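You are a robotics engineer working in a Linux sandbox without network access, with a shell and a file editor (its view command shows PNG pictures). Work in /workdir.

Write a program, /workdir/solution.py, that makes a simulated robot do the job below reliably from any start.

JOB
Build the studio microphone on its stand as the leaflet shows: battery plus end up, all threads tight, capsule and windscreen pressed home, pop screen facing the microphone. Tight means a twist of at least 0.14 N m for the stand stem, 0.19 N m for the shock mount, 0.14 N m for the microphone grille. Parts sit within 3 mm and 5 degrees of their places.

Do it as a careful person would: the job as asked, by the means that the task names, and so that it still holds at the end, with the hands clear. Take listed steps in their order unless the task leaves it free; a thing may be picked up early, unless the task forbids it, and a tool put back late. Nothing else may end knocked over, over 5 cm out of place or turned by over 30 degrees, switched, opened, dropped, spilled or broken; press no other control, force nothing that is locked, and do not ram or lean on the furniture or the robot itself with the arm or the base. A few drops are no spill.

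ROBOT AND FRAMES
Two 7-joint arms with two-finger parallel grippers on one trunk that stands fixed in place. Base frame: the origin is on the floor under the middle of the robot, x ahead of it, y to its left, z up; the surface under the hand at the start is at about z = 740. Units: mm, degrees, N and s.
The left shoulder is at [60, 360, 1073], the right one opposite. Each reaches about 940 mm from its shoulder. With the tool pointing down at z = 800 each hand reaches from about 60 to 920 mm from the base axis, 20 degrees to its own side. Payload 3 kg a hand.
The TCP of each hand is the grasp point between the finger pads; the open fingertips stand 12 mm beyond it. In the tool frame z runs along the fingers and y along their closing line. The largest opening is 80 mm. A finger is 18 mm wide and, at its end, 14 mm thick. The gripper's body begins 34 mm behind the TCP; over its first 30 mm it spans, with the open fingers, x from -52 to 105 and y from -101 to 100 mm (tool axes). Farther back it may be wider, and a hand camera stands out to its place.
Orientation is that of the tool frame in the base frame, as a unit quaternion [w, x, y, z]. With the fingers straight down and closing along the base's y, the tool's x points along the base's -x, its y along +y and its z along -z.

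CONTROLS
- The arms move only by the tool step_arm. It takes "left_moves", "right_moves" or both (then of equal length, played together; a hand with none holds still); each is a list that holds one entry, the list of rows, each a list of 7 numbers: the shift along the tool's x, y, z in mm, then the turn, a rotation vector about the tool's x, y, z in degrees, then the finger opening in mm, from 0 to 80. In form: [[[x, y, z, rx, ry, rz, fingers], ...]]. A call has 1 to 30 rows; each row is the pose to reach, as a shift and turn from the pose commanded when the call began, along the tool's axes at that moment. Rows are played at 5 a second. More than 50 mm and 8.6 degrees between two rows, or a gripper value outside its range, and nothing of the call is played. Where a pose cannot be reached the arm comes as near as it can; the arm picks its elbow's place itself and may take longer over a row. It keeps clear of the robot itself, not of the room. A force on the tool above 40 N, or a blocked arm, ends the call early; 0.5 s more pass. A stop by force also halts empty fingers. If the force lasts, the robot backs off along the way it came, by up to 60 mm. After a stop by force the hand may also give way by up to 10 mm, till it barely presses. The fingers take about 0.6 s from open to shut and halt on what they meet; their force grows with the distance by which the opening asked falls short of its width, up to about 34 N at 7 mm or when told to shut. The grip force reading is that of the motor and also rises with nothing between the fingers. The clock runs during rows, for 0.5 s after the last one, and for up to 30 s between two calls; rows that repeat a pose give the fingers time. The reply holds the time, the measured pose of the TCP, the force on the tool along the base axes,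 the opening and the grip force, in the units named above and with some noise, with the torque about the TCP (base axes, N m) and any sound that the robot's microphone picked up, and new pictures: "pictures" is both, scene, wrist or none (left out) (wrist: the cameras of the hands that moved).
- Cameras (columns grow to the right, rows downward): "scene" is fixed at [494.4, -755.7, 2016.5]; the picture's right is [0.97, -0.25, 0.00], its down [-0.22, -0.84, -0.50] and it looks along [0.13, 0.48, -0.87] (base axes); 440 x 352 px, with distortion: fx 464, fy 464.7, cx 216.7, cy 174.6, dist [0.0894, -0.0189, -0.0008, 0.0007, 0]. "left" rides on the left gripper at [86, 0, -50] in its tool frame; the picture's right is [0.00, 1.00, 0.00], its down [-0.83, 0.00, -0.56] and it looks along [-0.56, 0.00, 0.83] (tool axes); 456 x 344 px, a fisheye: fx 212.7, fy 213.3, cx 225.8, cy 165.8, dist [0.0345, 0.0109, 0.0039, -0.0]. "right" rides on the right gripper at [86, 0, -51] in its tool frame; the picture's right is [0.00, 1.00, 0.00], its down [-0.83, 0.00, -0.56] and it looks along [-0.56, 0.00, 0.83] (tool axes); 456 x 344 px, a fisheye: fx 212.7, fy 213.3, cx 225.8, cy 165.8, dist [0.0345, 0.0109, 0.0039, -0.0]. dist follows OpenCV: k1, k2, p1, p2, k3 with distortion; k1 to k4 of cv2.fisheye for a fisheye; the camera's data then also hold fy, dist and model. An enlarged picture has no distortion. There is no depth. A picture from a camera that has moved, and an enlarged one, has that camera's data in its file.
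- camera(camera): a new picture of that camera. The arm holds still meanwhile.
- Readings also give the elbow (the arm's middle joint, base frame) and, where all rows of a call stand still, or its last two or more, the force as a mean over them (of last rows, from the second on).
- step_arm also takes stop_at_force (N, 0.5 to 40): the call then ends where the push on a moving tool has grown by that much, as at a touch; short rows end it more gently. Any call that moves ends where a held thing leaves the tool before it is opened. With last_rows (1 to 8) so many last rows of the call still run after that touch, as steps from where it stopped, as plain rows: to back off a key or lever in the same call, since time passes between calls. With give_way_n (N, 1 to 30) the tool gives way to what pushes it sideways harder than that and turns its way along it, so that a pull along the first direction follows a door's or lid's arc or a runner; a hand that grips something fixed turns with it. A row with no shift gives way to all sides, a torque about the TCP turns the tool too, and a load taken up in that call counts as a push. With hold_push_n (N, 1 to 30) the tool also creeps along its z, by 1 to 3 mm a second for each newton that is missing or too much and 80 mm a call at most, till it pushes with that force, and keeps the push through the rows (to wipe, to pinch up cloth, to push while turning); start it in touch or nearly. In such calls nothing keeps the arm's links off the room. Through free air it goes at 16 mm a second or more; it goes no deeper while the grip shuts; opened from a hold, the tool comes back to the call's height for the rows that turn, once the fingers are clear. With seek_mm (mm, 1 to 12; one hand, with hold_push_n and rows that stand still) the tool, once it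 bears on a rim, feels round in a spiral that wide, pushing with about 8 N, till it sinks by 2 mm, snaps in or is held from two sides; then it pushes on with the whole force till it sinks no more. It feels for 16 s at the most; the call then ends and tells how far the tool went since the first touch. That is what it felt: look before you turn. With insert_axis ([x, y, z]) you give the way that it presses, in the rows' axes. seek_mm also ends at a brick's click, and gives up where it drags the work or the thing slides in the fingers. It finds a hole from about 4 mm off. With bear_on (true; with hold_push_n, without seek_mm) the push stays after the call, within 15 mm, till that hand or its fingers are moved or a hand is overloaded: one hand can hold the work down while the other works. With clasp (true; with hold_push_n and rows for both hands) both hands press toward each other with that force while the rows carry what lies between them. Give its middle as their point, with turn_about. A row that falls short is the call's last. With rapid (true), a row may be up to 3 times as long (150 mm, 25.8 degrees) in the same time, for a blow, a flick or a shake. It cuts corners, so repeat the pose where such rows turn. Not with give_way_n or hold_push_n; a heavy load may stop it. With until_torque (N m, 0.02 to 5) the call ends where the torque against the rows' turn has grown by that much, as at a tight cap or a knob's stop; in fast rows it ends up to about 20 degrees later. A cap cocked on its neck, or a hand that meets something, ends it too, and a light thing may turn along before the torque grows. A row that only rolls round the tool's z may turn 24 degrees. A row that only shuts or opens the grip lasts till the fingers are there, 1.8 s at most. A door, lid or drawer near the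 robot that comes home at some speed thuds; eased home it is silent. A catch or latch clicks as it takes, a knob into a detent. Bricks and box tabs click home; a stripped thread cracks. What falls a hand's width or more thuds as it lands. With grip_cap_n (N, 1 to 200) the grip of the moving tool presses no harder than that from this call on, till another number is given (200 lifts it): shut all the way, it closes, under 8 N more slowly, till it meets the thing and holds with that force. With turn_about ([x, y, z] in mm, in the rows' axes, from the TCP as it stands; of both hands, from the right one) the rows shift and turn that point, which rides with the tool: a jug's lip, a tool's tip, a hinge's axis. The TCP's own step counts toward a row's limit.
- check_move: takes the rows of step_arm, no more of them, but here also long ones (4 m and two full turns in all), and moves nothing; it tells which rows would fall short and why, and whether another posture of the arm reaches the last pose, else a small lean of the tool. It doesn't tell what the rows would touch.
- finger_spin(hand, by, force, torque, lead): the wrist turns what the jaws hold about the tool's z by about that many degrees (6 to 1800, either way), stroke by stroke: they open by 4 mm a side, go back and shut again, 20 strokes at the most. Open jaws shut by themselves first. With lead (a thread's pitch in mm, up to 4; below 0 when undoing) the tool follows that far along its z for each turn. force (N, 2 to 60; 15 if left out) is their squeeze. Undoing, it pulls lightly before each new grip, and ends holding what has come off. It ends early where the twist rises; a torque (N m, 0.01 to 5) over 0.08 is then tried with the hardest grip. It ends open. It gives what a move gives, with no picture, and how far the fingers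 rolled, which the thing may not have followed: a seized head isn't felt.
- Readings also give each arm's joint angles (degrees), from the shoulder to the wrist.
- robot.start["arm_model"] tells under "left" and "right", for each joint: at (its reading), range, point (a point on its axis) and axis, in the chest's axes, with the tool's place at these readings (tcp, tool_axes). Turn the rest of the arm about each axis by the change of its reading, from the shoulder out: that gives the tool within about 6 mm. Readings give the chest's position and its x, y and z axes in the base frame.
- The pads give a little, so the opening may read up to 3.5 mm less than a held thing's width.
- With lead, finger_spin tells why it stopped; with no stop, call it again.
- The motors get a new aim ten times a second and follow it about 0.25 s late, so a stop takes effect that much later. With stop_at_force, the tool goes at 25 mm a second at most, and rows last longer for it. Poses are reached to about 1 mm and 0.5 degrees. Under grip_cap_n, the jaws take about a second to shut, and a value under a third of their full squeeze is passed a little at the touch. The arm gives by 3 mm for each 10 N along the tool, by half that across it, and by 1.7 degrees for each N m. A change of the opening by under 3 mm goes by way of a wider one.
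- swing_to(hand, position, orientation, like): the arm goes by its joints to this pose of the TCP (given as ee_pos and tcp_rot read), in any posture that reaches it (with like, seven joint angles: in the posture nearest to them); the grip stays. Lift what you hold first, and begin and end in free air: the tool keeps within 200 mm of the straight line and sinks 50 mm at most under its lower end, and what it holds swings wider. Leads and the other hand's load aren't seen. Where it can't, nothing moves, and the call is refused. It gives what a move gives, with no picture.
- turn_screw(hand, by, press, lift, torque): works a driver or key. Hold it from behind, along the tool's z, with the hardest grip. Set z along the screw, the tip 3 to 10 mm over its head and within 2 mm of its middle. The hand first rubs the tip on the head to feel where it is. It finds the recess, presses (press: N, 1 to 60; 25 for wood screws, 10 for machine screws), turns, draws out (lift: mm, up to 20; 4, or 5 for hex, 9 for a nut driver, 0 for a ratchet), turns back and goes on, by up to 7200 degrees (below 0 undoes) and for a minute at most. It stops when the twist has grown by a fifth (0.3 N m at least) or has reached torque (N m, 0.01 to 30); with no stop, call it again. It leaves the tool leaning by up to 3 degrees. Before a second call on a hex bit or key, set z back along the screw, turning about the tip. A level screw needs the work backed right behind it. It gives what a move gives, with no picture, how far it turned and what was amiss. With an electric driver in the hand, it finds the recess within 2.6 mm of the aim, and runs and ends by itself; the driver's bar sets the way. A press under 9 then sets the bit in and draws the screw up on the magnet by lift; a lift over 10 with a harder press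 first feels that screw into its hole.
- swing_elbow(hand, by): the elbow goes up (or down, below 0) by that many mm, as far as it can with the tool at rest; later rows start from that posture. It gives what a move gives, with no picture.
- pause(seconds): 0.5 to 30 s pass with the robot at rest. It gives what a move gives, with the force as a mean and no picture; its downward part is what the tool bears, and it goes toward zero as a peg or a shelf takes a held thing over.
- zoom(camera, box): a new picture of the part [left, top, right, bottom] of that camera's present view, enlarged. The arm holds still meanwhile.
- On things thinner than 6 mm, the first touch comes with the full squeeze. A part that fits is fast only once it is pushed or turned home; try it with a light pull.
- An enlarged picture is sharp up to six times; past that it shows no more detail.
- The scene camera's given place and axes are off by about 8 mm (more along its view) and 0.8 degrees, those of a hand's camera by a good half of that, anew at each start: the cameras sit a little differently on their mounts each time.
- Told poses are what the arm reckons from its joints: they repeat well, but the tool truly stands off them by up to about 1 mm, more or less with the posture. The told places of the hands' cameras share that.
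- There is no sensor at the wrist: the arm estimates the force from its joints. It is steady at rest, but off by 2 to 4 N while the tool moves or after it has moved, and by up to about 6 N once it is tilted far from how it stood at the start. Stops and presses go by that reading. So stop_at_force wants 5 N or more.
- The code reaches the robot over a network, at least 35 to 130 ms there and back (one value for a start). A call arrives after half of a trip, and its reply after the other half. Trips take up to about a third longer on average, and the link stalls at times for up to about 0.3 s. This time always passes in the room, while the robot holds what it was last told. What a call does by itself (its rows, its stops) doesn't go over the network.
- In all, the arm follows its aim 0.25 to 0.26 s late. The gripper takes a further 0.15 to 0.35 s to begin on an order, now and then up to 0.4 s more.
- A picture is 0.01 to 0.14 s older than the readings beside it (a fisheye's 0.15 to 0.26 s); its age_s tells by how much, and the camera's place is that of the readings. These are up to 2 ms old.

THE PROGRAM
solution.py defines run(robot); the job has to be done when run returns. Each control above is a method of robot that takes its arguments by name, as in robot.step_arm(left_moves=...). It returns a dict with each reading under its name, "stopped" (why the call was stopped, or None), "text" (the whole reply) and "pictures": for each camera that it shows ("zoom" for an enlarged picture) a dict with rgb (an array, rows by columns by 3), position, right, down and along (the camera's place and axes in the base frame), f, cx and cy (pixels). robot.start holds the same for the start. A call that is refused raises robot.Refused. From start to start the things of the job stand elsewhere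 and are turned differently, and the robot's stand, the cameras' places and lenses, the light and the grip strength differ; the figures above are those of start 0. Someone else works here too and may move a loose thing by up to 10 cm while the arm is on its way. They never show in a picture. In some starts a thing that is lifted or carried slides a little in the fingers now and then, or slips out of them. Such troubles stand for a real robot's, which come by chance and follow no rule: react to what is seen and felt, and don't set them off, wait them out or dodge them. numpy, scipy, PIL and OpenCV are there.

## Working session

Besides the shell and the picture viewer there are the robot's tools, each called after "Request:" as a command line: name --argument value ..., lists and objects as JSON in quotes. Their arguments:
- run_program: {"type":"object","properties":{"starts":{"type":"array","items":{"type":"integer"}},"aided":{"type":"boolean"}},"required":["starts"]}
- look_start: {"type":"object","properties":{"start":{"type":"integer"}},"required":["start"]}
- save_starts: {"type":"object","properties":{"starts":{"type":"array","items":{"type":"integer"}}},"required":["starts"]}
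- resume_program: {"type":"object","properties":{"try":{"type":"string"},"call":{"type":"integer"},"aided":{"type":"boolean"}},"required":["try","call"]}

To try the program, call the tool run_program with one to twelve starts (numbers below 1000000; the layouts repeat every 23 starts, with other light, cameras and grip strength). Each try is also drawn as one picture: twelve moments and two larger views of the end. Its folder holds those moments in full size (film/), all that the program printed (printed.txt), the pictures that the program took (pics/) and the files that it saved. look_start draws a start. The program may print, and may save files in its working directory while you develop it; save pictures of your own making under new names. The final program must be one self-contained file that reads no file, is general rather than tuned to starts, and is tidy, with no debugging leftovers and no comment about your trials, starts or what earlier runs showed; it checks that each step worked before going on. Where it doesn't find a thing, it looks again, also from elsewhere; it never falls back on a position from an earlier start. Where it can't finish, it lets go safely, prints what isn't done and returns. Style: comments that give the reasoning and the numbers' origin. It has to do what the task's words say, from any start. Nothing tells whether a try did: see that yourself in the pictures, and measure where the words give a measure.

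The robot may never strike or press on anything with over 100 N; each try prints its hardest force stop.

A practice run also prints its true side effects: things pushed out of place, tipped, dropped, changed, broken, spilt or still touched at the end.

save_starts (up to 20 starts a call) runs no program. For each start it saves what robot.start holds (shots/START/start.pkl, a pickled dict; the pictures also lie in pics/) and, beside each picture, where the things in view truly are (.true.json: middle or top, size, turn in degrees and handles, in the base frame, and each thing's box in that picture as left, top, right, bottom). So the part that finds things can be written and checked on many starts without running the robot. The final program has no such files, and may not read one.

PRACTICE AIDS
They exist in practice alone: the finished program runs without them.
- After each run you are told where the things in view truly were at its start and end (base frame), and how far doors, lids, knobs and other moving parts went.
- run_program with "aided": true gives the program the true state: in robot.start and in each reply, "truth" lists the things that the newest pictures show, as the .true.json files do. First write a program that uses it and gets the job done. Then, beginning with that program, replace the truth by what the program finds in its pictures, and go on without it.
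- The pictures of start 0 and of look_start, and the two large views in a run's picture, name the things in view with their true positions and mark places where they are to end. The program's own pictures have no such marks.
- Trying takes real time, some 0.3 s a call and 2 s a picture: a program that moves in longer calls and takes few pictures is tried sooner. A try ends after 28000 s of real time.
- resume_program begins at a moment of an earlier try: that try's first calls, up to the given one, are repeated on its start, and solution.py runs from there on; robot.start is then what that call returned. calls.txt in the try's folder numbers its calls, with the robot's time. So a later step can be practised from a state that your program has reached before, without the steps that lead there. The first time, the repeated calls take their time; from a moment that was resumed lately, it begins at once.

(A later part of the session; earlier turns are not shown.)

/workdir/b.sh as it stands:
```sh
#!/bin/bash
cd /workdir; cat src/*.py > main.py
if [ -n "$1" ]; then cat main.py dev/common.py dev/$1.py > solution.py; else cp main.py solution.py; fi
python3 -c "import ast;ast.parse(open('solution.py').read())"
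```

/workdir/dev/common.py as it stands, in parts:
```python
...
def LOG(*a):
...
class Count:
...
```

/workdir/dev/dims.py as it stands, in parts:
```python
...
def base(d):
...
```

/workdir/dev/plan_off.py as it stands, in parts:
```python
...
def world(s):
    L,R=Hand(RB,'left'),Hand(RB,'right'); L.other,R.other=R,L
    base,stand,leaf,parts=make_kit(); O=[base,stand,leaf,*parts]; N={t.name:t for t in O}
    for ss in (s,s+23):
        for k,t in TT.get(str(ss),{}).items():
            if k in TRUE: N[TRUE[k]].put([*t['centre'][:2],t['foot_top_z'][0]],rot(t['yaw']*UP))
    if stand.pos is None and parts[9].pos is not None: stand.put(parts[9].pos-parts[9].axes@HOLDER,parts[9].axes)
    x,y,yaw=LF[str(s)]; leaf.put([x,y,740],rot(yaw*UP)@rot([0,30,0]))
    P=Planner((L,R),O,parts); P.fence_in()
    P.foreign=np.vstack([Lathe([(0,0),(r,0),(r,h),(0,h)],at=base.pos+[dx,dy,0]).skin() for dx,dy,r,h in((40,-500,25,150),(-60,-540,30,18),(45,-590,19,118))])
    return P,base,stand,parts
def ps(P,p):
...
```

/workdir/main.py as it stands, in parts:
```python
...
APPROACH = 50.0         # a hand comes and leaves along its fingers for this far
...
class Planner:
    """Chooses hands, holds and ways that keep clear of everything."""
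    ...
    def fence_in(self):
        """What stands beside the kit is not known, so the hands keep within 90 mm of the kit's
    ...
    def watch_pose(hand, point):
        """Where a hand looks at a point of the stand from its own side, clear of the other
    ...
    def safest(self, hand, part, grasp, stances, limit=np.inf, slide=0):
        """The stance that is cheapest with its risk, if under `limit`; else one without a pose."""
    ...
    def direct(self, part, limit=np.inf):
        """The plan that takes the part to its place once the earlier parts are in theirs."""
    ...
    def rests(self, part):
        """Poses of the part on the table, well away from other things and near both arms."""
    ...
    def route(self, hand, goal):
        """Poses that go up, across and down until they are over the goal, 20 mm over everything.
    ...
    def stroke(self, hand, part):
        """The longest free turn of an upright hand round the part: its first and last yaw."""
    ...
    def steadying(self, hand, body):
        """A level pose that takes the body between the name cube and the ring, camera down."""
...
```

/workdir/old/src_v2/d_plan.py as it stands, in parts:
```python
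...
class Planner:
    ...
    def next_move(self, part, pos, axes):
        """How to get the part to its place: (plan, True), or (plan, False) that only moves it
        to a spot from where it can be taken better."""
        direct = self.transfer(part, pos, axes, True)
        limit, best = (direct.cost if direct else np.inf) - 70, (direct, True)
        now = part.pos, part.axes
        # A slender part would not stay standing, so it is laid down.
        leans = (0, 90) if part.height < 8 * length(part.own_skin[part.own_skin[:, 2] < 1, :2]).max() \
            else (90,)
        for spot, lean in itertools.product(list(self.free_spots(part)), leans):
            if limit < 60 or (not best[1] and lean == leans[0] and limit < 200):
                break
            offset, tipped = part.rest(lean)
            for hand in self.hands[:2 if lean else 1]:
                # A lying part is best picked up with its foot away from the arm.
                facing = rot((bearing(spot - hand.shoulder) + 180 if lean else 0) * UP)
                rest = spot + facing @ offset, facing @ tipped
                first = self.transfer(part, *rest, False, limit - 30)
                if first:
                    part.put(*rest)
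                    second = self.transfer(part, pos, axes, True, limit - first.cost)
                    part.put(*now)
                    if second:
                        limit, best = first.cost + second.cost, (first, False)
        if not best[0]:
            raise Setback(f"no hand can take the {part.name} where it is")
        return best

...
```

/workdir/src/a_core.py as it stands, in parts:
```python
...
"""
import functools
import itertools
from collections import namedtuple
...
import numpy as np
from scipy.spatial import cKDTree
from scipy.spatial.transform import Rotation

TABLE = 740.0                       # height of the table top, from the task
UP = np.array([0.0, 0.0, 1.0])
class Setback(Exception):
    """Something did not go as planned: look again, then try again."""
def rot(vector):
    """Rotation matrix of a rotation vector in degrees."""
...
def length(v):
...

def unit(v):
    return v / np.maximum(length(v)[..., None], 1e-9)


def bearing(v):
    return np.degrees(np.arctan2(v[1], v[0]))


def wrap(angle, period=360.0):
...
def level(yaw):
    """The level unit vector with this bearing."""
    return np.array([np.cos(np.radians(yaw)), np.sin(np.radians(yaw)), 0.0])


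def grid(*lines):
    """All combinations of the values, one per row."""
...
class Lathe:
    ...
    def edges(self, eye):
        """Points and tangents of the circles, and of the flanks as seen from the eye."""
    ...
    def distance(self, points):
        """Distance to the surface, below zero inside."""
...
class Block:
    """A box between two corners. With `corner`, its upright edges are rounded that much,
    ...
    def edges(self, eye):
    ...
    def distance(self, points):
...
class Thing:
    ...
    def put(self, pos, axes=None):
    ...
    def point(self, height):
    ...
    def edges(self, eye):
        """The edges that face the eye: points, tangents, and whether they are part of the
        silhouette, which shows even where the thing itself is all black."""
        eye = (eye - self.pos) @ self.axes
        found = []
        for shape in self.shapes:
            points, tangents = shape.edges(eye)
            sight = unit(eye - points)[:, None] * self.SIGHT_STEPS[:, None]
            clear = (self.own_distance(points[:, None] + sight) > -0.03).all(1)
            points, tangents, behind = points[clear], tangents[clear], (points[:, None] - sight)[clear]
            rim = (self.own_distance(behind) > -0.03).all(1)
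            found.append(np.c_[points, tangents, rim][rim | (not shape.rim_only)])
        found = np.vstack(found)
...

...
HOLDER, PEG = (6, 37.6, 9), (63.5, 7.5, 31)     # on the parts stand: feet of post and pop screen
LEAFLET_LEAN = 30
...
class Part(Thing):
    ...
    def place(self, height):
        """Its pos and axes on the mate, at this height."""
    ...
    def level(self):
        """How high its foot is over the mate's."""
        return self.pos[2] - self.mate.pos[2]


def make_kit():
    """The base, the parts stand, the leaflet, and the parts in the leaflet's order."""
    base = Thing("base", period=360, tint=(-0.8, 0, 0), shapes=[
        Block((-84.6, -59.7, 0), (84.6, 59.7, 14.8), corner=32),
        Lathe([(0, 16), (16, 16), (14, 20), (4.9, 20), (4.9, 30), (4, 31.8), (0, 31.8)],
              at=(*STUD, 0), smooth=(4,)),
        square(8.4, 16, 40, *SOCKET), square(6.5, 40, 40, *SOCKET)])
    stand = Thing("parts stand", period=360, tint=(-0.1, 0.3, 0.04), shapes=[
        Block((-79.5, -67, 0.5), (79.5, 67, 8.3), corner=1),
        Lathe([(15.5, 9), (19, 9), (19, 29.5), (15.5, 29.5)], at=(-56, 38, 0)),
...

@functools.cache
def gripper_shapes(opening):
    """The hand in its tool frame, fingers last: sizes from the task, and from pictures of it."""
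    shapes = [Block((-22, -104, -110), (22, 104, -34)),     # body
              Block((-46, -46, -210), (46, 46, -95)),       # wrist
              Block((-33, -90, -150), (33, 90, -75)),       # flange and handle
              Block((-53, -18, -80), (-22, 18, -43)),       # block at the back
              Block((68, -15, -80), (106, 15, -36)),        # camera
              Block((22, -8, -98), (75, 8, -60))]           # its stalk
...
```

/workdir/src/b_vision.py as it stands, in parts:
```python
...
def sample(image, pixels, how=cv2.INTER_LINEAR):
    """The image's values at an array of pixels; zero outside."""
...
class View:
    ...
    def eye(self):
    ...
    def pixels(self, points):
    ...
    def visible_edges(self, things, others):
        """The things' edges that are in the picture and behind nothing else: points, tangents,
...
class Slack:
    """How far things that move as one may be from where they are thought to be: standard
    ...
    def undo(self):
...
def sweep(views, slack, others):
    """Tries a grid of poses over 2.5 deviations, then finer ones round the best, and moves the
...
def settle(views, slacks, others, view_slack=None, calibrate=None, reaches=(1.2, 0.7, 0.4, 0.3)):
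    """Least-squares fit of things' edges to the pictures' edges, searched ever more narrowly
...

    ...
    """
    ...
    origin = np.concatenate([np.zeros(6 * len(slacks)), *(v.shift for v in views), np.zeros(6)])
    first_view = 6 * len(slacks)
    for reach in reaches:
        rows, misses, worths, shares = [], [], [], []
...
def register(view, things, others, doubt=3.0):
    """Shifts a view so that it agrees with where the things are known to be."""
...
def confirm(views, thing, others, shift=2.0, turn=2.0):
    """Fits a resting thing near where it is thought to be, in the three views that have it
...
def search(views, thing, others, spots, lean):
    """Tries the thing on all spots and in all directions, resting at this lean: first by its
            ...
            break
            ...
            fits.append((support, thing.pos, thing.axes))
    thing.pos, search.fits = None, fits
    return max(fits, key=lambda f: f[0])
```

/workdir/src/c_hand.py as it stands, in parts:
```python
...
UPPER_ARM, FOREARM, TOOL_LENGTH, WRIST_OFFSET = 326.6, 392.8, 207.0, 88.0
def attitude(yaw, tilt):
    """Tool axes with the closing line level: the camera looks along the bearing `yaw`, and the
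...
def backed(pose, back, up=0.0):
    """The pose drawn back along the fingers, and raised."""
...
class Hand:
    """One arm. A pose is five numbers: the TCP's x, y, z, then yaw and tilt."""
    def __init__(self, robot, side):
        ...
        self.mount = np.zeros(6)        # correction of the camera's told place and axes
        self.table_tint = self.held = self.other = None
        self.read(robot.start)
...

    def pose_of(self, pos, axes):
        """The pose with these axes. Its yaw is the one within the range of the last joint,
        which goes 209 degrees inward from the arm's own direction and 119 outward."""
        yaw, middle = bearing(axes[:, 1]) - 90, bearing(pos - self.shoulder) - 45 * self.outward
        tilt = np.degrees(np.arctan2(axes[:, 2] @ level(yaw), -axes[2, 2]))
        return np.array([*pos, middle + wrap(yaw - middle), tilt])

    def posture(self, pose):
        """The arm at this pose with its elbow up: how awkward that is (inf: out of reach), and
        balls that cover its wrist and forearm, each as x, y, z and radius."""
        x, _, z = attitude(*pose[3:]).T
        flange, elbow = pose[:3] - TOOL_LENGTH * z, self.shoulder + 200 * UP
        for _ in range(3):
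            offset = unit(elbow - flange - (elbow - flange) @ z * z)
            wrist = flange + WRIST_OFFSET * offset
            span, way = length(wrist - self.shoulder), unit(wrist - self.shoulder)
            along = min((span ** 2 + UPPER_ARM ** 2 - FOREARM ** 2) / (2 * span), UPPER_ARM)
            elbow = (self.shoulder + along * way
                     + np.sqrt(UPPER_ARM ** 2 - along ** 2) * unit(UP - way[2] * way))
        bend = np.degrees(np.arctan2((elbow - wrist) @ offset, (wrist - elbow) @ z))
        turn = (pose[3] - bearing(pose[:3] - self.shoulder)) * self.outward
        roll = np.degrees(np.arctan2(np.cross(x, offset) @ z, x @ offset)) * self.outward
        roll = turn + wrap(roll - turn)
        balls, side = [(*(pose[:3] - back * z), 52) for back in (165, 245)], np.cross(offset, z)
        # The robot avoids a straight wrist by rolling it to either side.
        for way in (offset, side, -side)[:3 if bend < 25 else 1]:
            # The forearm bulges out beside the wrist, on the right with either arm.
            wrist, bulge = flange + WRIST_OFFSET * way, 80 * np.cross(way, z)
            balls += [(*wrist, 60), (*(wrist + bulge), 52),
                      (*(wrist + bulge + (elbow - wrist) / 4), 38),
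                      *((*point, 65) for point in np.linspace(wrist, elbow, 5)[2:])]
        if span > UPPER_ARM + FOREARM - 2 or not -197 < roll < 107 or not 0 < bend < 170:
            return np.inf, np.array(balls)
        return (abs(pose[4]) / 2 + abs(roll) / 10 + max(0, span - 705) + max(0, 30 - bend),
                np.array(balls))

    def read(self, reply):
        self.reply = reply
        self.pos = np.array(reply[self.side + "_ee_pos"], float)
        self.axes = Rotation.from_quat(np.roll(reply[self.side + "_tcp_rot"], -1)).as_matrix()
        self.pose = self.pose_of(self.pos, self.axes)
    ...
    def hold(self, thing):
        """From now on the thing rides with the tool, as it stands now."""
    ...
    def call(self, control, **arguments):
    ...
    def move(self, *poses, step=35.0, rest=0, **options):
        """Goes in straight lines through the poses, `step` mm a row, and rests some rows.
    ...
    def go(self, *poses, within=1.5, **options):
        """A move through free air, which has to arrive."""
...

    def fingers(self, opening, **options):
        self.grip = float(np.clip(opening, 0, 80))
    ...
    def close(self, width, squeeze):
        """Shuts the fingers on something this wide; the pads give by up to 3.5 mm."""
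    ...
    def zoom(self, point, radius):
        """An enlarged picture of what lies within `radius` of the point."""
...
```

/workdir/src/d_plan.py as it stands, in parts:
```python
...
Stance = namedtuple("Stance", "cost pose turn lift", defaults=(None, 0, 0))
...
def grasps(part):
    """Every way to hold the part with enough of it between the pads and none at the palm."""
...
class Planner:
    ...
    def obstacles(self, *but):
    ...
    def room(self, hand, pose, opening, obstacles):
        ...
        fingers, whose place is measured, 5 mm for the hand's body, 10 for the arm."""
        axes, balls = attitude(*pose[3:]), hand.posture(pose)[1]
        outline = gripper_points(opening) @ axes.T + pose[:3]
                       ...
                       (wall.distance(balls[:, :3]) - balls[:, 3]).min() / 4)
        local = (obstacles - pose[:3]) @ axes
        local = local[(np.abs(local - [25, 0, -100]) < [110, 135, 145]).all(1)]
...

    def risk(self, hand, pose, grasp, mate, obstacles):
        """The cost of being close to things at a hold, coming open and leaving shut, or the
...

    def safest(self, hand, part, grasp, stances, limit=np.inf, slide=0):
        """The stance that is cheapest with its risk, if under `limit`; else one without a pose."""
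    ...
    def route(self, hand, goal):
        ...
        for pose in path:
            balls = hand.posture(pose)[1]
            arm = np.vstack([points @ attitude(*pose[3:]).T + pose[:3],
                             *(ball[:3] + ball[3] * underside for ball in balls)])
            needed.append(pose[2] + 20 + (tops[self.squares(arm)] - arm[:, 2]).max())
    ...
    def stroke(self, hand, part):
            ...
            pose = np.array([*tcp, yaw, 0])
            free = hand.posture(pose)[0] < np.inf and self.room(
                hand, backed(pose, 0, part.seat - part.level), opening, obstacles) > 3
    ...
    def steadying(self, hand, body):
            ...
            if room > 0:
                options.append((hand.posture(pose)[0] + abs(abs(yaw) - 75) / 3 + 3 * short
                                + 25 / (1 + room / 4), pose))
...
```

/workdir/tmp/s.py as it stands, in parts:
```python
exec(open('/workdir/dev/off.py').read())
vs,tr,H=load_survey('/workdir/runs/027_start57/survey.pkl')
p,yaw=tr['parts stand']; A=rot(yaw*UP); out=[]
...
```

```bash
cd /workdir; cat > src/e_job.py <<'E'
# ---------------------------------------------------------------- the job

SEEN = 0.45             # the support at which a thing counts as seen; bare table gives under 0.3
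TRIES = 6               # for each step


class Job:
    def __init__(self, robot):
        self.robot = robot
        self.hands = left, right = Hand(robot, "left"), Hand(robot, "right")
        left.other, right.other = right, left
        self.base, self.stand, self.leaflet, self.parts = make_kit()
        self.things = [self.base, self.stand, self.leaflet, *self.parts]
        self.planner = Planner(self.hands, self.things, self.parts)
        self.stack, self.done = [self.base], []
        self.surveys, self.in_doubt, self.doubted, self.grasp = 0, True, set(), None

    # ---- getting about

    def travel(self, hand, goal):
        hand.go(*self.planner.route(hand, goal), goal)

    def park(self, hand):
        """Takes the hand to its own side, where the other arm can't meet it."""
        home = np.array([400, 540 * hand.outward, 1080, 0, 0])
        if length(hand.pose - home) > 3:
            self.travel(hand, home)
            hand.straighten()

    def approach(self, hand, goal):
        """Goes to a pose among the things, after a look from above that none has been moved."""
        path = self.planner.route(hand, goal)
        if path[-1, 2] > goal[2] + 30:
            hand.go(*path, within=20)
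            path, view = [], hand.zoom(goal[:3] - 30 * UP, 200)
            for thing in (self.base, self.stand, *self.parts):
                if thing not in (*self.stack[1:], *self.doubted, hand.held) and thing.pos is not None:
                    self.check_unmoved(view, thing)
        hand.go(*path, goal)

    def check_unmoved(self, view, thing):
        if len(view.visible_edges([thing], self.things)[0]) > 0.6 * len(thing.edges(view.eye)[0]):
            was = thing.pos, thing.axes
            support = confirm([view], thing, self.things)
            thing.put(*was)
            if support < 0.3:
                self.doubted.add(thing)
                raise Setback(f"the {thing.name} is not where it was")

    def withdraw(self):
        """Gets both hands out from among the things, with nothing left in them."""
        for hand in sorted(self.hands, key=lambda hand: (bool(hand.held), hand.pose[4])):
            if hand.held:
                self.put_aside(hand)
            elif hand.pos[2] < 1040 and self.surveys:
                hand.fingers(hand.width + 12)
                hand.move(backed(hand.pose, 60), step=15)
            self.park(hand)

    # ---- finding things

    def survey(self):
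        """Finds everything on the table. Each survey looks from other places than the last."""
        x, aside = ((560, 0), (620, -70), (530, 60))[self.surveys % 3]
        views, far_views = [], []
        for hand in self.hands:
            for y in hand.outward * (np.array([540, 360, 180, 0]) + aside):
                hand.go(np.array([x, y, 1100, 0, 0]), within=5)
                views.append(hand.zoom(np.array([x + 140, y, TABLE]), 250))
                if self.leaflet.pos is None and abs(y) < 430:
                    far_views.append(hand.zoom(np.array([1000, y, TABLE + 90]), 350))
            table = grid(np.arange(600, 900, 10), y + np.arange(-150, 150, 10), [TABLE])
            hand.table_tint = np.median(sample(views[-1].tints, views[-1].pixels(table)), 0)
            self.park(hand)
        self.surveys += 1
        self.find_base(views)
        if far_views:
            self.find_leaflet(far_views)
        loose = [thing for thing in (self.stand, *self.parts) if thing not in self.stack]
        for thing in loose:
            if thing.pos is not None and confirm(views, thing, self.things) < SEEN:
                thing.pos = None
        # The post and the pop screen come first, since they hide much of what is behind them.
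        for thing in sorted(loose, key=lambda thing: thing not in (self.stand, *self.parts[-2:])):
            if thing.pos is None:
                self.find(views, thing)
        self.planner.fence_in()

    def find_base(self, views):
        if self.base.pos is None or confirm(views, self.base, self.things) < SEEN:
            for thing in self.stack:
                thing.pos = None
            self.find(views, self.base)
        if self.base.pos is None:
            raise Setback("the base is not to be seen")
        for hand in self.hands:
            if not hand.mount.any():
                self.calibrate(hand)
        self.restack()

    def restack(self):
        self.base.pos[2] = TABLE
        for part in self.stack[1:]:
            part.put(*part.place(part.seat if part in self.done else part.stop))

    def calibrate(self, hand):
        """Finds how the camera sits on the hand, from pictures of the base taken all round."""
        way, views = (self.base.pos - hand.shoulder) * [1, 1, 0], []
        for short, yaw, tilt in ((130, 0, 25), (60, 0, 0), (60, -80, 0), (60, -160, 0)):
            x, y, _ = hand.shoulder + unit(way) * min(length(way) - short, 780)
            hand.go(np.array([x, y, TABLE + 195, bearing(way) + yaw * hand.outward, tilt]), within=5)
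            views.append(hand.zoom(self.base.point(15), 100))
            register(views[-1], [self.base], [], 7)
        support, = settle(views, [Slack([self.base], (5, 5, 0), (0, 0, 1))], [], [0.3] * 4, hand,
                          (1.5, 1.2, 0.7, 0.4, 0.3))
        if support < SEEN:
            hand.mount = np.zeros(6)
            raise Setback("the base is not where it was")
        self.park(hand)

    def find_leaflet(self, views):
        """It stands somewhere behind the kit, and matters only as an obstacle."""
        leaflet, fits = self.leaflet, []
        for y in self.base.pos[1] + np.arange(-300, 301, 100):
            leaflet.put([self.base.pos[0] + 210, y, TABLE], rot([0, LEAFLET_LEAN, 0]))
            for doubt in (40, 10):
                sweep(views, Slack([leaflet], (doubt, doubt, 0), (0, 0, doubt / 6)), [])
            support, = settle(views, [Slack([leaflet], (3, 3, 0), (0, 0, 1))], [], reaches=(8, 5))
            fits.append((support, leaflet.pos, leaflet.axes))
        leaflet.put(*max(fits, key=lambda fit: fit[0])[1:])

    def find(self, views, thing):
        """Looks for a thing on the parts stand's holders, then all over the table: standing,
        and if that doesn't fit well, lying and upside down."""
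        holder = dict(zip(self.parts[-2:], (HOLDER, PEG))).get(thing)
        if holder and self.stand.pos is not None:
            thing.put(self.stand.pos + self.stand.axes @ holder, self.stand.axes)
            if confirm(views, thing, self.things, 1.0, 1.0) > 0.4:
                return
        step = max(4, thing.size / 12)
        spots = grid(np.arange(510, 1000, step), np.arange(-640, 640, step), [TABLE])
        for plate, top in ((self.stand, 9), (self.base, 16)):
            if plate is not thing and plate.pos is not None:
                spots[plate.distance(spots + 5 * UP) < 0, 2] += top
        best = (SEEN, None, np.eye(3))
        for lean in (0, 90, 180) if thing in self.parts else (0,):
            if best[0] < 0.68:
                best = max(best, search(views, thing, self.things, spots, lean), key=lambda f: f[0])
        _, thing.pos, thing.axes = best

    # ---- carrying

    def pick(self, part, plan):
        hand, self.grasp = plan.hand, plan.grasp
        self.park(hand.other)
        hand.fingers(plan.grasp.opening)
        self.approach(hand, backed(plan.pick.pose, APPROACH))
        view = hand.zoom(part.middle, part.size + 12)
        if confirm([view], part, self.things, 2.5) < SEEN:
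            raise Setback(f"the {part.name} is not where it was")
        axes = part.axes @ rot(plan.pick.turn * UP)
        pose = hand.pose_of(part.pos + axes @ plan.grasp.tcp, axes @ plan.grasp.axes)
        hand.slide_in(pose, APPROACH - 10)
        hand.close(plan.grasp.width, part.squeeze)
        # The pads draw the part's axis to the middle between them, and square it up.
        part.put(part.pos - (part.pos - hand.pos) @ hand.axes[:, 1] * hand.axes[:, 1],
                 hand.axes @ plan.grasp.axes.T)
        hand.hold(part)
        hand.go(backed(hand.pose, 0, 30), step=10, within=3)

    def let_go(self, hand):
        hand.held = None
        hand.fingers(self.grasp.opening)
        hand.go(backed(hand.pose, APPROACH), step=15, within=3)

    def set_down(self, hand, pose, rest):
        part = hand.held
        self.approach(hand, backed(pose, 0, 20))
        hand.move(backed(pose, 0, -3), step=1.5, stop_at_force=7)
        self.let_go(hand)
        part.put(*rest)

    def put_aside(self, hand):
        part = hand.held
        for rest in self.planner.rests(part):
            stances = self.planner.stances(hand, part, self.grasp, *rest)
            pose = self.planner.safest(hand, part, self.grasp, stances).pose
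            if pose is not None:
                return self.set_down(hand, pose, rest)
        raise Setback(f"there is no room to put the {part.name} down")

    def make_handy(self, part, limit):
        """Moves the part to a better spot, if that is worth it. Returns whether it did."""
        detour = part.pos is not None and self.planner.detour(part, limit)
        if detour:
            plan, rest = detour
            self.pick(part, plan)
            self.set_down(plan.hand, plan.place.pose, rest)
        return bool(detour)

    # ---- fitting

    def look_at_stack(self, hands, focus, radius):
        """A picture from each hand. The stack's place is then known as the first hand reckons,
        and the other view is shifted to agree."""
        views = [hand.zoom(focus, radius) for hand in hands]
        sweep(views[:1], Slack(self.stack, (2, 2, 0.4)), self.things)
        for view in views[1:]:
            register(view, self.stack, self.things)
        return views

    def align(self, hand, part, gap):
        """Measures the held part against its mate, and brings it `gap` over the mouth."""
        focus = (part.place(part.mouth)[0] + part.point(min(part.height, 40))) / 2
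        views = self.look_at_stack((hand, hand.other), focus, max(45, part.radius + 25))
        frame = rot(hand.pose[3] * UP)
        # A part that slides in the fingers goes down, and may swing about the closing line.
        slid = Slack([part], (2, 0, 5), (0, 3, 0), frame, hand.pos)
        sweep(views, slid, self.things)
        if np.abs(slid.change).max() < 2.5:
            slid.undo()
        held = Slack([part], (1, 0.5, 1), (0.4, 2 if slid.change.any() else 0.5, 0), frame, hand.pos)
        mate = Slack([part.mate], (0.7, 0.7, 0.5), (0, 0, 0.5 if part.mate.period else 0))
        supports = settle(views, [held, mate], self.things, [0, 1], reaches=(1.5, 1, 0.6, 0.4, 0.3))
        if supports.min() < 0.35:
            hand.read(hand.reply)
            raise Setback(f"the {part.name} or its place is not where it should be")
        hand.hold(part)
        pose = hand.pose_of(hand.pos, rot((part.yaw - part.skew) * UP) @ hand.held_axes.T)
        pose[:3] = part.place(part.mouth + gap)[0] - attitude(*pose[3:]) @ hand.held_at
        hand.go(pose, step=6)

    def fit(self, part, plan):
        """Carries the part to its mate, pushes it on and lets it go."""
        hand, release = plan.hand, part.stop + plan.place.lift
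        self.pick(part, plan)
        self.approach(hand, backed(plan.place.pose, 0, part.mouth + 20 - release))
        self.travel(hand.other, self.planner.watch_pose(hand.other, part.place(part.mouth)[0]))
        self.align(hand, part, 4)
        for _ in range(4):
            self.align(hand, part, 1.5)
            # Going 5 mm past the stop builds up the push, which takes less than 8 N to snap home.
            depth = part.level - release + (0 if plan.place.lift else 5)
            hand.move(backed(hand.pose, 0, -depth), step=2, rest=1, stop_at_force=12)
            if part.level < release + 2.5:
                return self.let_go(hand)
            hand.go(backed(hand.pose, 0, part.mouth + 4 - part.level), step=5, within=3)
        raise Setback(f"the {part.name} doesn't go on")

    def find_on_mate(self, hands, part):
        """Measures how far down on its mate the part is; its pos is None if it isn't there."""
        part.put(*part.place(part.stop))
        views = self.look_at_stack(hands, part.middle, part.size + 25)
        fits = []
        for height in np.arange(part.seat, part.mouth + 3, 6):
            part.put(*part.place(height))
            slack = Slack([part], (0.4, 0.4, 1.5), (0, 0, 4 if part.period else 0))
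            sweep(views, slack, self.things)
            support, = settle(views, [slack], self.things)
            fits.append((support, part.pos, part.axes))
        _, part.pos, part.axes = max([(0.35, None, np.eye(3)), *fits], key=lambda fit: fit[0])

    def add(self, part):
        """One of the leaflet's steps, but for the turning."""
        if part.pos is None:
            for hand in self.hands:
                self.travel(hand, self.planner.watch_pose(hand, part.place(part.mouth)[0]))
            self.find_on_mate(self.hands, part)
        for _ in range(3):
            if part.pos is None:
                raise Setback(f"the {part.name} is not to be seen")
            if part.is_on():
                self.stack.append(part)
                return
            plan = self.planner.direct(part)
            if self.make_handy(part, plan.cost - 70 if plan else np.inf):
                plan = self.planner.direct(part)
            if not plan:
                raise Setback(f"no hand can take the {part.name} where it is")
            self.fit(part, plan)
            self.find_on_mate((plan.hand, plan.hand.other), part)
        raise Setback(f"the {part.name} doesn't stay in its place")

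    # ---- threads

    def steady(self, hand, body):
        """Takes hold of the body, which would turn in its cup along with the grille."""
        self.park(hand.other)
        hand.fingers(50)
        pose, was = self.planner.steadying(hand, body), body.pos
        self.travel(hand, backed(pose, 80))
        views = self.look_at_stack([hand], body.point(60), 60)
        if settle(views, [Slack(self.stack, (1, 1, 0.3))], self.things)[0] < SEEN:
            raise Setback("the stand is not where it was")
        hand.slide_in(pose + [*(body.pos - was), 0, 0], 60)
        hand.close(body.grips[0].width, 60)

    def screw(self, part):
        """Turns the part down its thread, stroke by stroke, and tightens it."""
        hand = min(self.hands, key=lambda hand: length(part.pos - hand.shoulder))
        width, (pitch, height, squeezes) = part.grips[0].width, part.thread
        held_back = part.mate.mate and not part.mate.thread if part.mate in self.parts else False
        if held_back:
            self.steady(hand.other, part.mate)
        else:
            self.park(hand.other)
        first, last = self.planner.stroke(hand, part)
        middle = (first + last) / 2
        hand.fingers(width + 12)
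        self.travel(hand, np.array([*part.point(height + 40), middle, 0]))
        views = self.look_at_stack([hand], part.middle, part.size + 25)
        if settle(views, [Slack([part], (0.7, 0.7, 0.5))], self.things)[0] < SEEN:
            raise Setback(f"the {part.name} is not where it was")
        hand.slide_in(np.array([*part.point(height), middle, 0]), 30)
        # Two turns more than the thread's length allow for finding its start.
        to_go = 360 * ((part.stop - part.seat) / pitch + 2)
        while True:
            if to_go < 0:
                raise Setback(f"the {part.name} doesn't tighten")
            hand.roll_to(first, 24)
            hand.close(width, squeezes[0])
            stiff = hand.roll_to(last, 12, pitch, until_torque=0.2)
            to_go -= max(first - hand.pose[3], 60)
            hand.fingers(width + 12)
            if stiff:
                hand.roll_to(max(middle, last + 30), 24)
                tight = self.tighten(hand, width, squeezes[1])
                hand.fingers(width + 12)
                if tight:
                    break
        hand.go(backed(hand.pose, APPROACH), step=15, within=10)
        self.stack.remove(part)
        self.find_on_mate([hand], part)
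        seated = part.pos is not None and abs(part.level - part.seat) < 2
        self.stack.append(part)
        if held_back:
            self.park(hand)
            hand.other.fingers(50)
            hand.other.go(backed(hand.other.pose, 80), step=15)
        if not seated:
            raise Setback(f"the {part.name} is stiff, but not down on its seat")

    @staticmethod
    def tighten(hand, width, squeeze):
        """Turns on in small steps to twice the 0.19 N m that the job asks at most. The seat is
        stiff, and the loose base would turn along at 0.7 N m. Returns whether it got there."""
        idle, firm = hand.twist, 0
        hand.close(width, squeeze)
        for _ in range(20):
            hand.step([(0, 0, 0, 0, 0, 2)] * 2)
            twist = hand.twist - idle
            firm += (twist > 0.36) + (twist > 0.5)
            if firm >= 2:
                return True
        return False

    # ---- the whole

    def persist(self, step, *arguments):
        """Does a step. After a setback the hands draw back, look round and try again."""
        for tries_left in reversed(range(TRIES)):
            try:
                if self.in_doubt:
                    self.withdraw()
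                    self.survey()
                    self.in_doubt = False
                return step(*arguments)
            except (Setback, self.robot.Refused) as setback:
                print("setback:", setback)
                self.in_doubt = True
                if not tries_left:
                    raise

    def take_stock(self):
        """Returns the parts that the growing stand would put out of reach."""
        missing = [part.name for part in self.parts if part.pos is None]
        if missing and self.surveys < 3:
            raise Setback("not found: " + ", ".join(missing))
        return [part for part in self.parts if part.pos is not None and not self.planner.direct(part)]

    def build(self):
        awkward = self.persist(self.take_stock)
        for part in self.parts:
            awkward = [other for other in awkward
                       if other is not part and not self.persist(self.make_handy, other, np.inf)]
            self.persist(self.add, part)
            if part.thread:
                self.persist(self.screw, part)
            self.done.append(part)
            self.restack()
            print("in place:", part.name)
        for hand in self.hands:
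            self.persist(self.park, hand)


def run(robot):
    job = Job(robot)
    try:
        job.build()
    except (Setback, robot.Refused):
        with contextlib.suppress(Setback, robot.Refused):
            job.withdraw()
        print("not done:", ", ".join(part.name for part in job.parts if part not in job.done))
E
python3 - <<'E'
p='src/a_core.py'; s=open(p).read()
s=s.replace("import functools\n","import contextlib\nimport functools\n")
s=s.replace('''        return self.pos[2] - self.mate.pos[2]
''','''        return self.pos[2] - self.mate.pos[2]

    @property
    def skew(self):
        """By how much it is turned from the nearest way that it may face."""
        return wrap(self.yaw - self.mate.yaw, self.period) if self.period else 0.0

    def is_on(self):
        """Whether it is down on its mate, well within the job's 3 mm and 5 degrees."""
        return (length((self.pos - self.place(0)[0])[:2]) < 3 and abs(self.skew) < 3.5
                and self.seat - 3 < self.level < self.stop + 2)
''')
open(p,'w').write(s)
p='src/b_vision.py'; s=open(p).read()
s=s.replace("    first_view = 6 * len(slacks)\n","    origin, first_view = origin * (not calibrate), 6 * len(slacks)\n")
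s=s.replace("    thing.pos, search.fits = None, fits\n","    thing.pos = None\n")
open(p,'w').write(s)
p='src/c_hand.py'; s=open(p).read()
s=s.replace("self.table_tint = self.held = self.other = None","self.table_tint = self.held = self.other = self.rest_joints = None")
s=s.replace('''    def fingers(self, opening''','''    def slide_in(self, pose, way):
        """Brings the open fingers round something, going the last `way` along them, gently."""
        self.go(backed(pose, way), within=6)
        if self.move(pose, step=5, rest=1, stop_at_force=10):
            raise Setback(f"the {self.side} hand met something")
        if length(self.pose - pose) > 1:
            self.go(pose)

    def roll_to(self, yaw, step, pitch=0.0, **options):
        """Turns the upright hand about its own axis, following a thread of this pitch.
        Returns why it was stopped."""
        angle = self.pose[3] - yaw
        angles = np.linspace(0, angle, int(abs(angle) / step) + 2)[1:]
        return self.step([(0, 0, a * pitch / 360, 0, 0, a) for a in angles], **options)

    def straighten(self):
        """At the rest pose: takes the elbow back to where it first was there. It drifts aside
        in strongly tilted moves, and `posture` would no longer hold."""
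        self.rest_joints = self.rest_joints or self.joints
        if np.abs(np.subtract(self.joints, self.rest_joints)).max() > 10:
            self.call("swing_to", hand=self.side, position=self.reply[self.side + "_ee_pos"],
                      orientation=self.reply[self.side + "_tcp_rot"], like=self.rest_joints)

    def fingers(self, opening''')
open(p,'w').write(s)
E
./b.sh; cat tmp/p1.txt tmp/p2.txt | grep -E "==|awk|EARLY|RELAY|FAIL|FOREIGN"
```

```text
== layout 1 [740.  25. 740.] []
  awkward [] 62s
  RELAY ring [776. 243. 740.] -> [586. -71. 740.] l  13 pick y7 t0  place y-30 t0  tcp [ 0 14] op 14 lift 0 instead of l 169 pick y-83 t-26  place y90 t-26  tcp [ 0 16] op 14 lift 0
  RELAY capsule [ 806. -232.  749.] -> [586. -71. 740.] r  56 pick y83 t-26  place y30 t-26  tcp [ 0 24] op 13 lift 0 instead of r 173 pick y83 t-26  place y210 t-26  tcp [ 0 24] op 13 lift 0
== layout 3 [790.  75. 740.] []
  awkward ['grille'] 56s
  EARLY grille [911. 130. 740.] -> [640. 115. 740.] lean 0 l  69 pick y-182 t-34  place y15 t-34  tcp [ 0 40] op 13 lift 0 27s
== layout 7 [740.  75. 740.] []
  awkward ['capsule'] 60s
  EARLY capsule [875.  -3. 740.] -> [623. -76. 740.] lean 0 l  98 pick y-203 t-34  place y-120 t-34  tcp [12 24] op 13 lift 0 17s
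== layout 10 [740.  75. 740.] []
  awkward [] 45s
```

```bash
cd /workdir; pkill -f plan_off; python3 - <<'E'
p='src/a_core.py'; s=open(p).read()
s=s.replace("    return np.degrees(np.arctan2(v[1], v[0]))","    return np.degrees(np.arctan2(v[..., 1], v[..., 0]))")
s=s.replace("    return np.array([np.cos(np.radians(yaw)), np.sin(np.radians(yaw)), 0.0])","    return np.array([np.cos(np.radians(yaw)), np.sin(np.radians(yaw)), 0 * yaw]).T")
s=s.replace('''def unit(v):''','''def dot(u, v):
    return (u * v).sum(-1)


def unit(v):''')
s=s.replace("from scipy.spatial import cKDTree\n","from scipy.spatial import cKDTree\nfrom scipy.spatial.distance import cdist\n")
open(p,'w').write(s)
p='src/c_hand.py'; s=open(p).read()
a=s.index('    def pose_of('); b=s.index('    def read(self')
s=s[:a]+'''    def pose_of(self, pos, axes):
        """The pose with these axes, or many at once. Its yaw is the one within the range of the
        last joint, which goes 209 degrees inward from the arm's own direction and 119 outward."""
        yaw, middle = bearing(axes[..., 1]) - 90, bearing(pos - self.shoulder) - 45 * self.outward
        tilt = np.degrees(np.arctan2(dot(axes[..., 2], level(yaw)), -axes[..., 2, 2]))
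        return np.array([*pos.T, middle + wrap(yaw - middle), tilt]).T

    def posture(self, poses):
        """The arm with its elbow up at each of these poses: how awkward that is (inf: out of
        reach), where its wrist and elbow are, and how far the wrist is bent."""
        tcp, yaw, tilt = poses[:, :3], poses[:, 3], np.radians(poses[:, 4:])
        x = -np.cos(tilt) * level(yaw) - np.sin(tilt) * UP
        z = np.sin(tilt) * level(yaw) - np.cos(tilt) * UP
        flange, elbow = tcp - TOOL_LENGTH * z, self.shoulder + 200 * UP
        for _ in range(3):
            offset = unit(elbow - flange - dot(elbow - flange, z)[:, None] * z)
            wrist = flange + WRIST_OFFSET * offset
            span, way = length(wrist - self.shoulder), unit(wrist - self.shoulder)
            along = np.minimum((span ** 2 + UPPER_ARM ** 2 - FOREARM ** 2) / (2 * span), UPPER_ARM)
            elbow = (self.shoulder + along[:, None] * way
                     + np.sqrt(UPPER_ARM ** 2 - along ** 2)[:, None] * unit(UP - way[:, 2:] * way))
        bend = np.degrees(np.arctan2(dot(elbow - wrist, offset), dot(wrist - elbow, z)))
        turn = (yaw - bearing(tcp - self.shoulder)) * self.outward
        roll = np.degrees(np.arctan2(dot(np.cross(x, offset), z), dot(x, offset))) * self.outward
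        roll = turn + wrap(roll - turn)
        cost = (np.abs(poses[:, 4]) / 2 + np.abs(roll) / 10
                + np.maximum(span - 705, 0) + np.maximum(30 - bend, 0))
        cost[(span > UPPER_ARM + FOREARM - 2) | (np.abs(roll + 45) > 152) | (bend < 0)] = np.inf
        return cost, wrist, elbow, bend

    def balls(self, pose):
        """Balls that cover the wrist and the forearm, each as x, y, z and radius."""
        _, (wrist,), (elbow,), (bend,) = self.posture(pose[None])
        z = attitude(*pose[3:])[:, 2]
        flange = pose[:3] - TOOL_LENGTH * z
        offset = unit(wrist - flange)
        side, balls = np.cross(offset, z), [(*(pose[:3] - back * z), 52) for back in (165, 245)]
        # The forearm bulges out beside the wrist, on the right with either arm. The robot
        # avoids a straight wrist by rolling it to either side.
        for way, bulge in ((offset, side), (side, -offset), (-side, offset))[:3 if bend < 25 else 1]:
            wrist = flange + WRIST_OFFSET * way
            arm = elbow - wrist
            balls += [(*wrist, 60), (*(wrist + 80 * bulge), 52), (*(wrist + 80 * bulge + arm / 4), 38),
                      *((*(wrist + share * arm), 65) for share in (0.5, 0.75, 1))]
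        return np.array(balls)

'''+s[b:]
open(p,'w').write(s)
p='src/d_plan.py'; s=open(p).read()
s=s.replace("axes, balls = attitude(*pose[3:]), hand.posture(pose)[1]","axes, balls = attitude(*pose[3:]), hand.balls(pose)")
s=s.replace("balls = hand.posture(pose)[1]\n            arm = np.vstack([points @ attitude(*pose[3:]).T + pose[:3],\n                             *(ball[:3] + ball[3] * underside for ball in balls)])",
"arm = np.vstack([points @ attitude(*pose[3:]).T + pose[:3],\n                             *(ball[:3] + ball[3] * underside for ball in hand.balls(pose))])")
s=s.replace("free = hand.posture(pose)[0] < np.inf and","free = hand.posture(pose[None])[0][0] < np.inf and")
s=s.replace("options.append((hand.posture(pose)[0] + abs(abs(yaw) - 75) / 3 + 3 * short","options.append((hand.posture(pose[None])[0][0] + abs(abs(yaw) - 75) / 3 + 3 * short")
a=s.index("        local = (obstacles - pose[:3]) @ axes"); b=s.index("    def risk(")
s=s[:a]+'''        local = obstacles[cdist([pose[:3] + axes @ [25, 0, -70]], obstacles)[0] < 170]
        local = (local - pose[:3]) @ axes
        local = local[(np.abs(local - [25, 0, -100]) < [105, 130, 140]).all(1)]
        for shape, margin in zip(gripper_shapes(opening), [5] * 6 + [1.5] * 4):
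            room = min(room, shape.distance(local).min(initial=50) - margin)
        return min(room, (cdist(balls[:, :3], obstacles[::7]).min(1) - balls[:, 3]).min() - 10)

'''+s[b:]
a=s.index("        found = []\n        for turn in np.arange(0, 360, part.period"); b=s.index("    def safest(")
s=s[:a]+'''        turns, turned = symmetries(part.period)
        tools = axes @ turned @ grasp.axes
        poses = hand.pose_of(pos + axes @ turned @ grasp.tcp, tools)
        costs, wrists, _, _ = hand.posture(poses)
        costs[(np.abs(tools[:, 2, 1]) > 0.1) | (tools[:, 2, 2] > -0.3)] = np.inf
        if watched:
            # Two cameras measure best when they look square to each other, and a camera that
            # is tipped forward sees only the top of what its hand holds.
            watch = self.watch_pose(hand.other, pos)
            costs += 25 * np.abs(level(poses[:, 3]) @ level(watch[3])) + 90 * (poses[:, 4] < -1)
            costs[length(wrists - watch[:3]) < 270] = np.inf
        return [Stance(costs[i], poses[i], turns[i]) for i in np.argsort(costs) if costs[i] < np.inf]

'''+s[b:]
s=s.replace('''@functools.cache
def gripper_points''','''@functools.cache
def symmetries(period):
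    turns = np.arange(0, 360, period or 15)
    return turns, np.array([rot(turn * UP) for turn in turns])


@functools.cache
def gripper_points''')
open(p,'w').write(s)
E
./b.sh; cat > tmp/prof.py <<'E'
exec(open('/workdir/dev/plan_off.py').read().split("if __name__")[0])
import cProfile,pstats
P,base,stand,parts=world(3); print([len(grasps(p)) for p in parts])
def f():
    for p in parts:
        t=time.time(); d=P.direct(p); print(p.name,d and ps(P,d),'%.1f'%(time.time()-t))
cProfile.run('f()','tmp/prof'); pstats.Stats('tmp/prof').sort_stats('cumtime').print_stats(12)
E
python3 tmp/prof.py | cut -c1-150 | grep -v '^$'
```

```text
[156, 128, 214, 416, 272, 80, 152, 284, 240, 224, 148]
stem l  14 pick y-15 t0  place y-45 t0  tcp [-5 30] op 14 lift 0 0.3
shock mount l  12 pick y-26 t0  place y-45 t0  tcp [ 0 44] op 14 lift 0 0.3
body l  14 pick y-39 t0  place y-45 t0  tcp [ 0 88] op 14 lift 0 0.5
name cube l  45 pick y55 t0  place y0 t0  tcp [ 0 30] op 14 lift 24 1.1
battery l  47 pick y-27 t18  place y-45 t18  tcp [ 0 49] op 13 lift 26 5.3
ring l  20 pick y12 t0  place y-45 t0  tcp [ 0 14] op 14 lift 0 0.4
capsule r  46 pick y23 t26  place y45 t26  tcp [ 0 24] op 13 lift 0 0.8
grille None 1.2
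windscreen l  15 pick y7 t0  place y-45 t0  tcp [ 0 38] op 14 lift 0 0.7
post r  66 pick y6 t18  place y90 t18  tcp [ -5 120] op 14 lift 0 0.6
pop screen r  57 pick y6 t10  place y0 t10  tcp [  0 100] op 14 lift 0 FOREIGN 6 0.7
Wed Dec 23 19:49:29 2026    tmp/prof
         5468054 function calls (5467554 primitive calls) in 11.898 seconds
   Ordered by: cumulative time
   List reduced from 164 to 12 due to restriction <12>
   ncalls  tottime  percall  cumtime  percall filename:lineno(function)
        1    0.000    0.000   11.911   11.911 {built-in method builtins.exec}
        1    0.000    0.000   11.911   11.911 <string>:1(<module>)
        1    0.000    0.000   11.911   11.911 /workdir/tmp/prof.py:4(f)
       11    0.010    0.001   11.863    1.078 <string>:1059(direct)
       11    0.012    0.001   11.853    1.078 <string>:1038(transfer)
      281    0.014    0.000    8.837    0.031 <string>:1022(safest)
     1755    0.021    0.000    8.652    0.005 <string>:986(risk)
     7715    0.820    0.000    8.399    0.001 <string>:965(room)
    14531    1.908    0.000    4.905    0.000 <string>:744(posture)
     7715    0.258    0.000    3.592    0.000 <string>:767(balls)
     6816    0.222    0.000    3.002    0.000 <string>:1007(stances)
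   102564    2.687    0.000    2.700    0.000 <string>:154(distance)
```

```bash
cd /workdir; export OMP_NUM_THREADS=1 OPENBLAS_NUM_THREADS=1
nohup python3 dev/plan_off.py 1 3 8 9 11 14 0 2 4 5 6 7 10 12 13 15 16 17 18 19 20 21 22 > tmp/p1.txt 2>&1 &
cat > dev/full.py <<'E'
import sys,os
RESUME=None
_n=[0]; QUIET=[0]; JOB=[None]
def draw(views,things,others,tag):
    ims=[]
    for v in views:
        im=np.ascontiguousarray((255*(v.rgb[...,::-1]/255.)**.7).astype(np.uint8))
        for t,col in zip(things,[(0,255,0),(0,0,255),(255,128,0),(0,255,255),(255,0,255)]*4):
            if t.pos is None: continue
            for u in v.pixels(v.visible_edges([t],others)[0]): cv2.circle(im,tuple(int(x) for x in np.round(u*8)),6,col,-1,cv2.LINE_AA,3)
        ims.append(cv2.resize(np.ascontiguousarray(im[::-1,::-1]),(456,456)))
    im=np.hstack(ims); cv2.putText(im,tag,(3,30),0,.5,(0,255,255))
    _n[0]+=1; cv2.imwrite('fit_%03d.jpg'%_n[0],im); return 'fit_%03d'%_n[0]
def tr(t):
    q=Count.truth.get(t.name)
    return q and 'true %s z%s yaw %s tilt %s'%(q['centre'][:2],q['foot_top_z'][0],q['yaw'],q['tilt'])
def state(j):
    return dict(n=j.robot.n,T=[(t.pos,t.axes) for t in j.things],H=[dict(mount=h.mount,table_tint=h.table_tint,rest_joints=h.rest_joints,grip=h.grip,pos=h.pos,axes=h.axes,pose=h.pose,width=h.width,held=h.held and h.held.name,held_at=getattr(h,'held_at',None),held_axes=getattr(h,'held_axes',None)) for h in j.hands],stack=[t.name for t in j.stack],done=[t.name for t in j.done],surveys=j.surveys,area=j.planner.area,walls=[(w.at,w.half) for w in j.planner.walls])
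os.makedirs('v',exist_ok=True)
_zoom=Hand.zoom
def zoom(self,point,radius):
    v=_zoom(self,point,radius); j=JOB[0]; v.n=j.robot.n
    pickle.dump(dict(state(j),side=self.side,png=cv2.imencode('.png',v.rgb)[1],pic=dict(f=v.f,cx=v.centre[0],cy=v.centre[1],position=v.told_eye,right=v.told_axes[:,0],down=v.told_axes[:,1],along=v.told_axes[:,2]),truth=dict(Count.truth)),open('v/%04d.pkl'%v.n,'wb'))
    return v
Hand.zoom=zoom
_settle=settle
def settle(views,slacks,others,*a,**k):
    s=_settle(views,slacks,others,*a,**k); who=sys._getframe(1).f_code.co_name
    if who=='confirm': who=sys._getframe(2).f_code.co_name
    if who in('align','pick','screw','steady','calibrate'):
        f=draw(views,[t for sl in slacks for t in sl.things],others,who)
        LOG('   #',who,f,s,*[(sl.things[0].name,sl.change) for sl in slacks],'shift',views[-1].shift)
        if who=='align':
            p=slacks[0].things[0]; LOG('   # off',p.pos-p.place(p.mouth)[0],'lean %.1f skew %.1f'%(p.lean,p.skew),'held_at',(p.pos-views[0].hand.pos)@views[0].hand.axes-views[0].hand.held_at,tr(p))
    elif who in('check_unmoved','find_on_mate','find_leaflet'):
        t=slacks[0].things[0]; LOG('   #',who,t.name,s,t.pos,'%.1f'%t.yaw)
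    return s
def hook(name,after=None):
    f=getattr(Job,name)
    def g(self,*a):
        LOG('>>',name,*[getattr(x,'name',None) or getattr(x,'side',None) or (x.hand.side+' cost %.0f pick %s place %s lift %d tcp %s op %d'%(x.cost,x.pick.pose,x.place.pose,x.place.lift,x.grasp.tcp,x.grasp.opening) if isinstance(x,Plan) else '') for x in a],'cpu %.0f'%time.process_time())
        r=f(self,*a)
        if after: after(self,r,*a)
        return r
    setattr(Job,name,g)
def after_survey(j,r):
    for t in j.things: LOG('   #',t.name,t.pos,'yaw %.1f lean %.0f'%(t.yaw,t.lean),tr(t))
    LOG('   # mounts',j.hands[0].mount,j.hands[1].mount)
def after_look(j,views,*a): j.last=views
def after_mate(j,r,hands,p): LOG('   # on mate',draw(j.last,[p,p.mate],j.things,'on mate'),p.pos is not None and ('level %.2f (seat %.1f stop %.1f)'%(p.level,p.seat,p.stop),p.pos-p.place(p.level)[0],'skew %.1f'%p.skew),tr(p),'base',j.base.pos,tr(j.base))
hook('survey',after_survey); hook('look_at_stack',after_look); hook('find_on_mate',after_mate)
for n in 'pick fit set_down put_aside withdraw steady'.split(): hook(n)
_persist=Job.persist
def persist(self,step,*a):
    if step.__name__ in('add','screw') and not self.in_doubt:
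        self.hands[0].call('pause',seconds=.5)
        pickle.dump(dict(state(self),start={k:v for k,v in self.robot.start.items()}),open('v/ck_%s_%s.pkl'%(step.__name__,a[0].name.split()[-1]),'wb')); LOG('>> CK',step.__name__,a[0].name,self.robot.n)
    return _persist(self,step,*a)
Job.persist=persist
_print=print
def print(*a,**k):
    _print(*a,**k)
    if 'file' not in k: LOG('!!',*a)
def restore(j,st):
    N={t.name:t for t in j.things}
    for t,(p,a) in zip(j.things,st['T']): t.pos,t.axes=p,a
    for h,d in zip(j.hands,st['H']):
        for k in('mount','table_tint','rest_joints','grip'): setattr(h,k,d[k])
    j.stack[:]=[N[n] for n in st['stack']]; j.done=[N[n] for n in st['done']]; j.surveys=st['surveys']; j.in_doubt=False
    j.planner.area=st['area']; j.planner.walls=[Block(a-h,a+h) for a,h in st['walls']]
_run=run; _init=Job.__init__
def init(self,robot): _init(self,robot); JOB[0]=self
Job.__init__=init
def run(robot):
    if not RESUME: return _run(Count(robot))
    st=pickle.load(open('/workdir/runs/'+RESUME,'rb')); now=robot.start; robot=Count(robot,st['n']); robot.start=st['start']
    j=Job(robot); restore(j,st)
    for h in j.hands: h.read(now)
    for p in j.parts:
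        if p in j.done: continue
        if p not in j.stack: j.persist(j.add,p)
        if p.thread: j.persist(j.screw,p)
        j.done.append(p); j.restack(); print('in place:',p.name)
    for h in j.hands: j.park(h)
E
./b.sh full; df -h /workdir | tail -1; du -sh runs
```

```text
/dev/vda        252G  2.0G   80G   3% /
485M	runs
```

Request:
run_program --starts '[2]' --aided true

```text
start 2: the program ran to its end; ended at 882 s after 474 calls; force stops 0; side effects: none; picture: runs/029_start2/film.png
truly, at the start (base frame, mm): microphone body middle [627.0, -19.0, 797.0], turned -18.0 degrees; name cube middle [851.0, 287.0, 755.0], turned -27.0 degrees; green battery middle [833.0, -99.0, 765.0], turned -99.0 degrees; orange channel ring middle [773.0, 397.0, 744.0], turned 44.0 degrees; square post middle [772.0, -239.0, 819.0], turned -58.0 degrees; pop screen middle [777.0, -304.0, 824.0], turned -58.0 degrees; stand stem middle [779.0, 182.0, 765.0], turned 60.0 degrees; shock mount middle [670.0, 212.0, 765.0], turned -148.0 degrees; microphone capsule middle [605.0, -71.0, 756.0], turned -103.0 degrees; microphone grille middle [667.0, 349.0, 765.0], turned -48.0 degrees; red windscreen middle [577.0, 400.0, 767.0], turned -71.0 degrees; microphone parts stand middle [737.0, -253.0, 764.0], turned -58.0 degrees; clear tube middle [780.0, -475.0, 815.0], turned -90.0 degrees; microphone stand base middle [740.0, 25.0, 760.0], turned -90.0 degrees; brass collar middle [680.0, -515.0, 749.0], turned -90.0 degrees
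truly, at the end (base frame, mm): microphone body middle [739.0, 51.0, 875.0], turned -3.0 degrees; name cube middle [739.0, 51.0, 865.0], turned 0.0 degrees; green battery middle [738.0, 51.0, 898.0], turned -70.0 degrees; orange channel ring middle [773.0, 397.0, 744.0], turned 44.0 degrees; square post middle [772.0, -239.0, 819.0], turned -58.0 degrees; pop screen middle [777.0, -304.0, 824.0], turned -58.0 degrees; stand stem middle [739.0, 50.0, 786.0], turned 46.0 degrees; shock mount middle [739.0, 50.0, 825.0], turned -164.0 degrees; microphone capsule middle [605.0, -71.0, 756.0], turned -103.0 degrees; microphone grille middle [667.0, 349.0, 765.0], turned -48.0 degrees; red windscreen middle [577.0, 400.0, 767.0], turned -71.0 degrees; brass collar middle [680.0, -515.0, 749.0], turned -90.0 degrees; top bush middle [680.0, -615.0, 748.0], turned -90.0 degrees
in place: stem
in place: shock mount
in place: body
in place: name cube
setback: no hand can take the battery where it is
setback: no hand can take the battery where it is
setback: no hand can take the battery where it is
setback: no hand can take the battery where it is
setback: no hand can take the battery where it is
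setback: no hand can take the battery where it is
not done: battery, ring, capsule, grille, windscreen, post, pop screen
```

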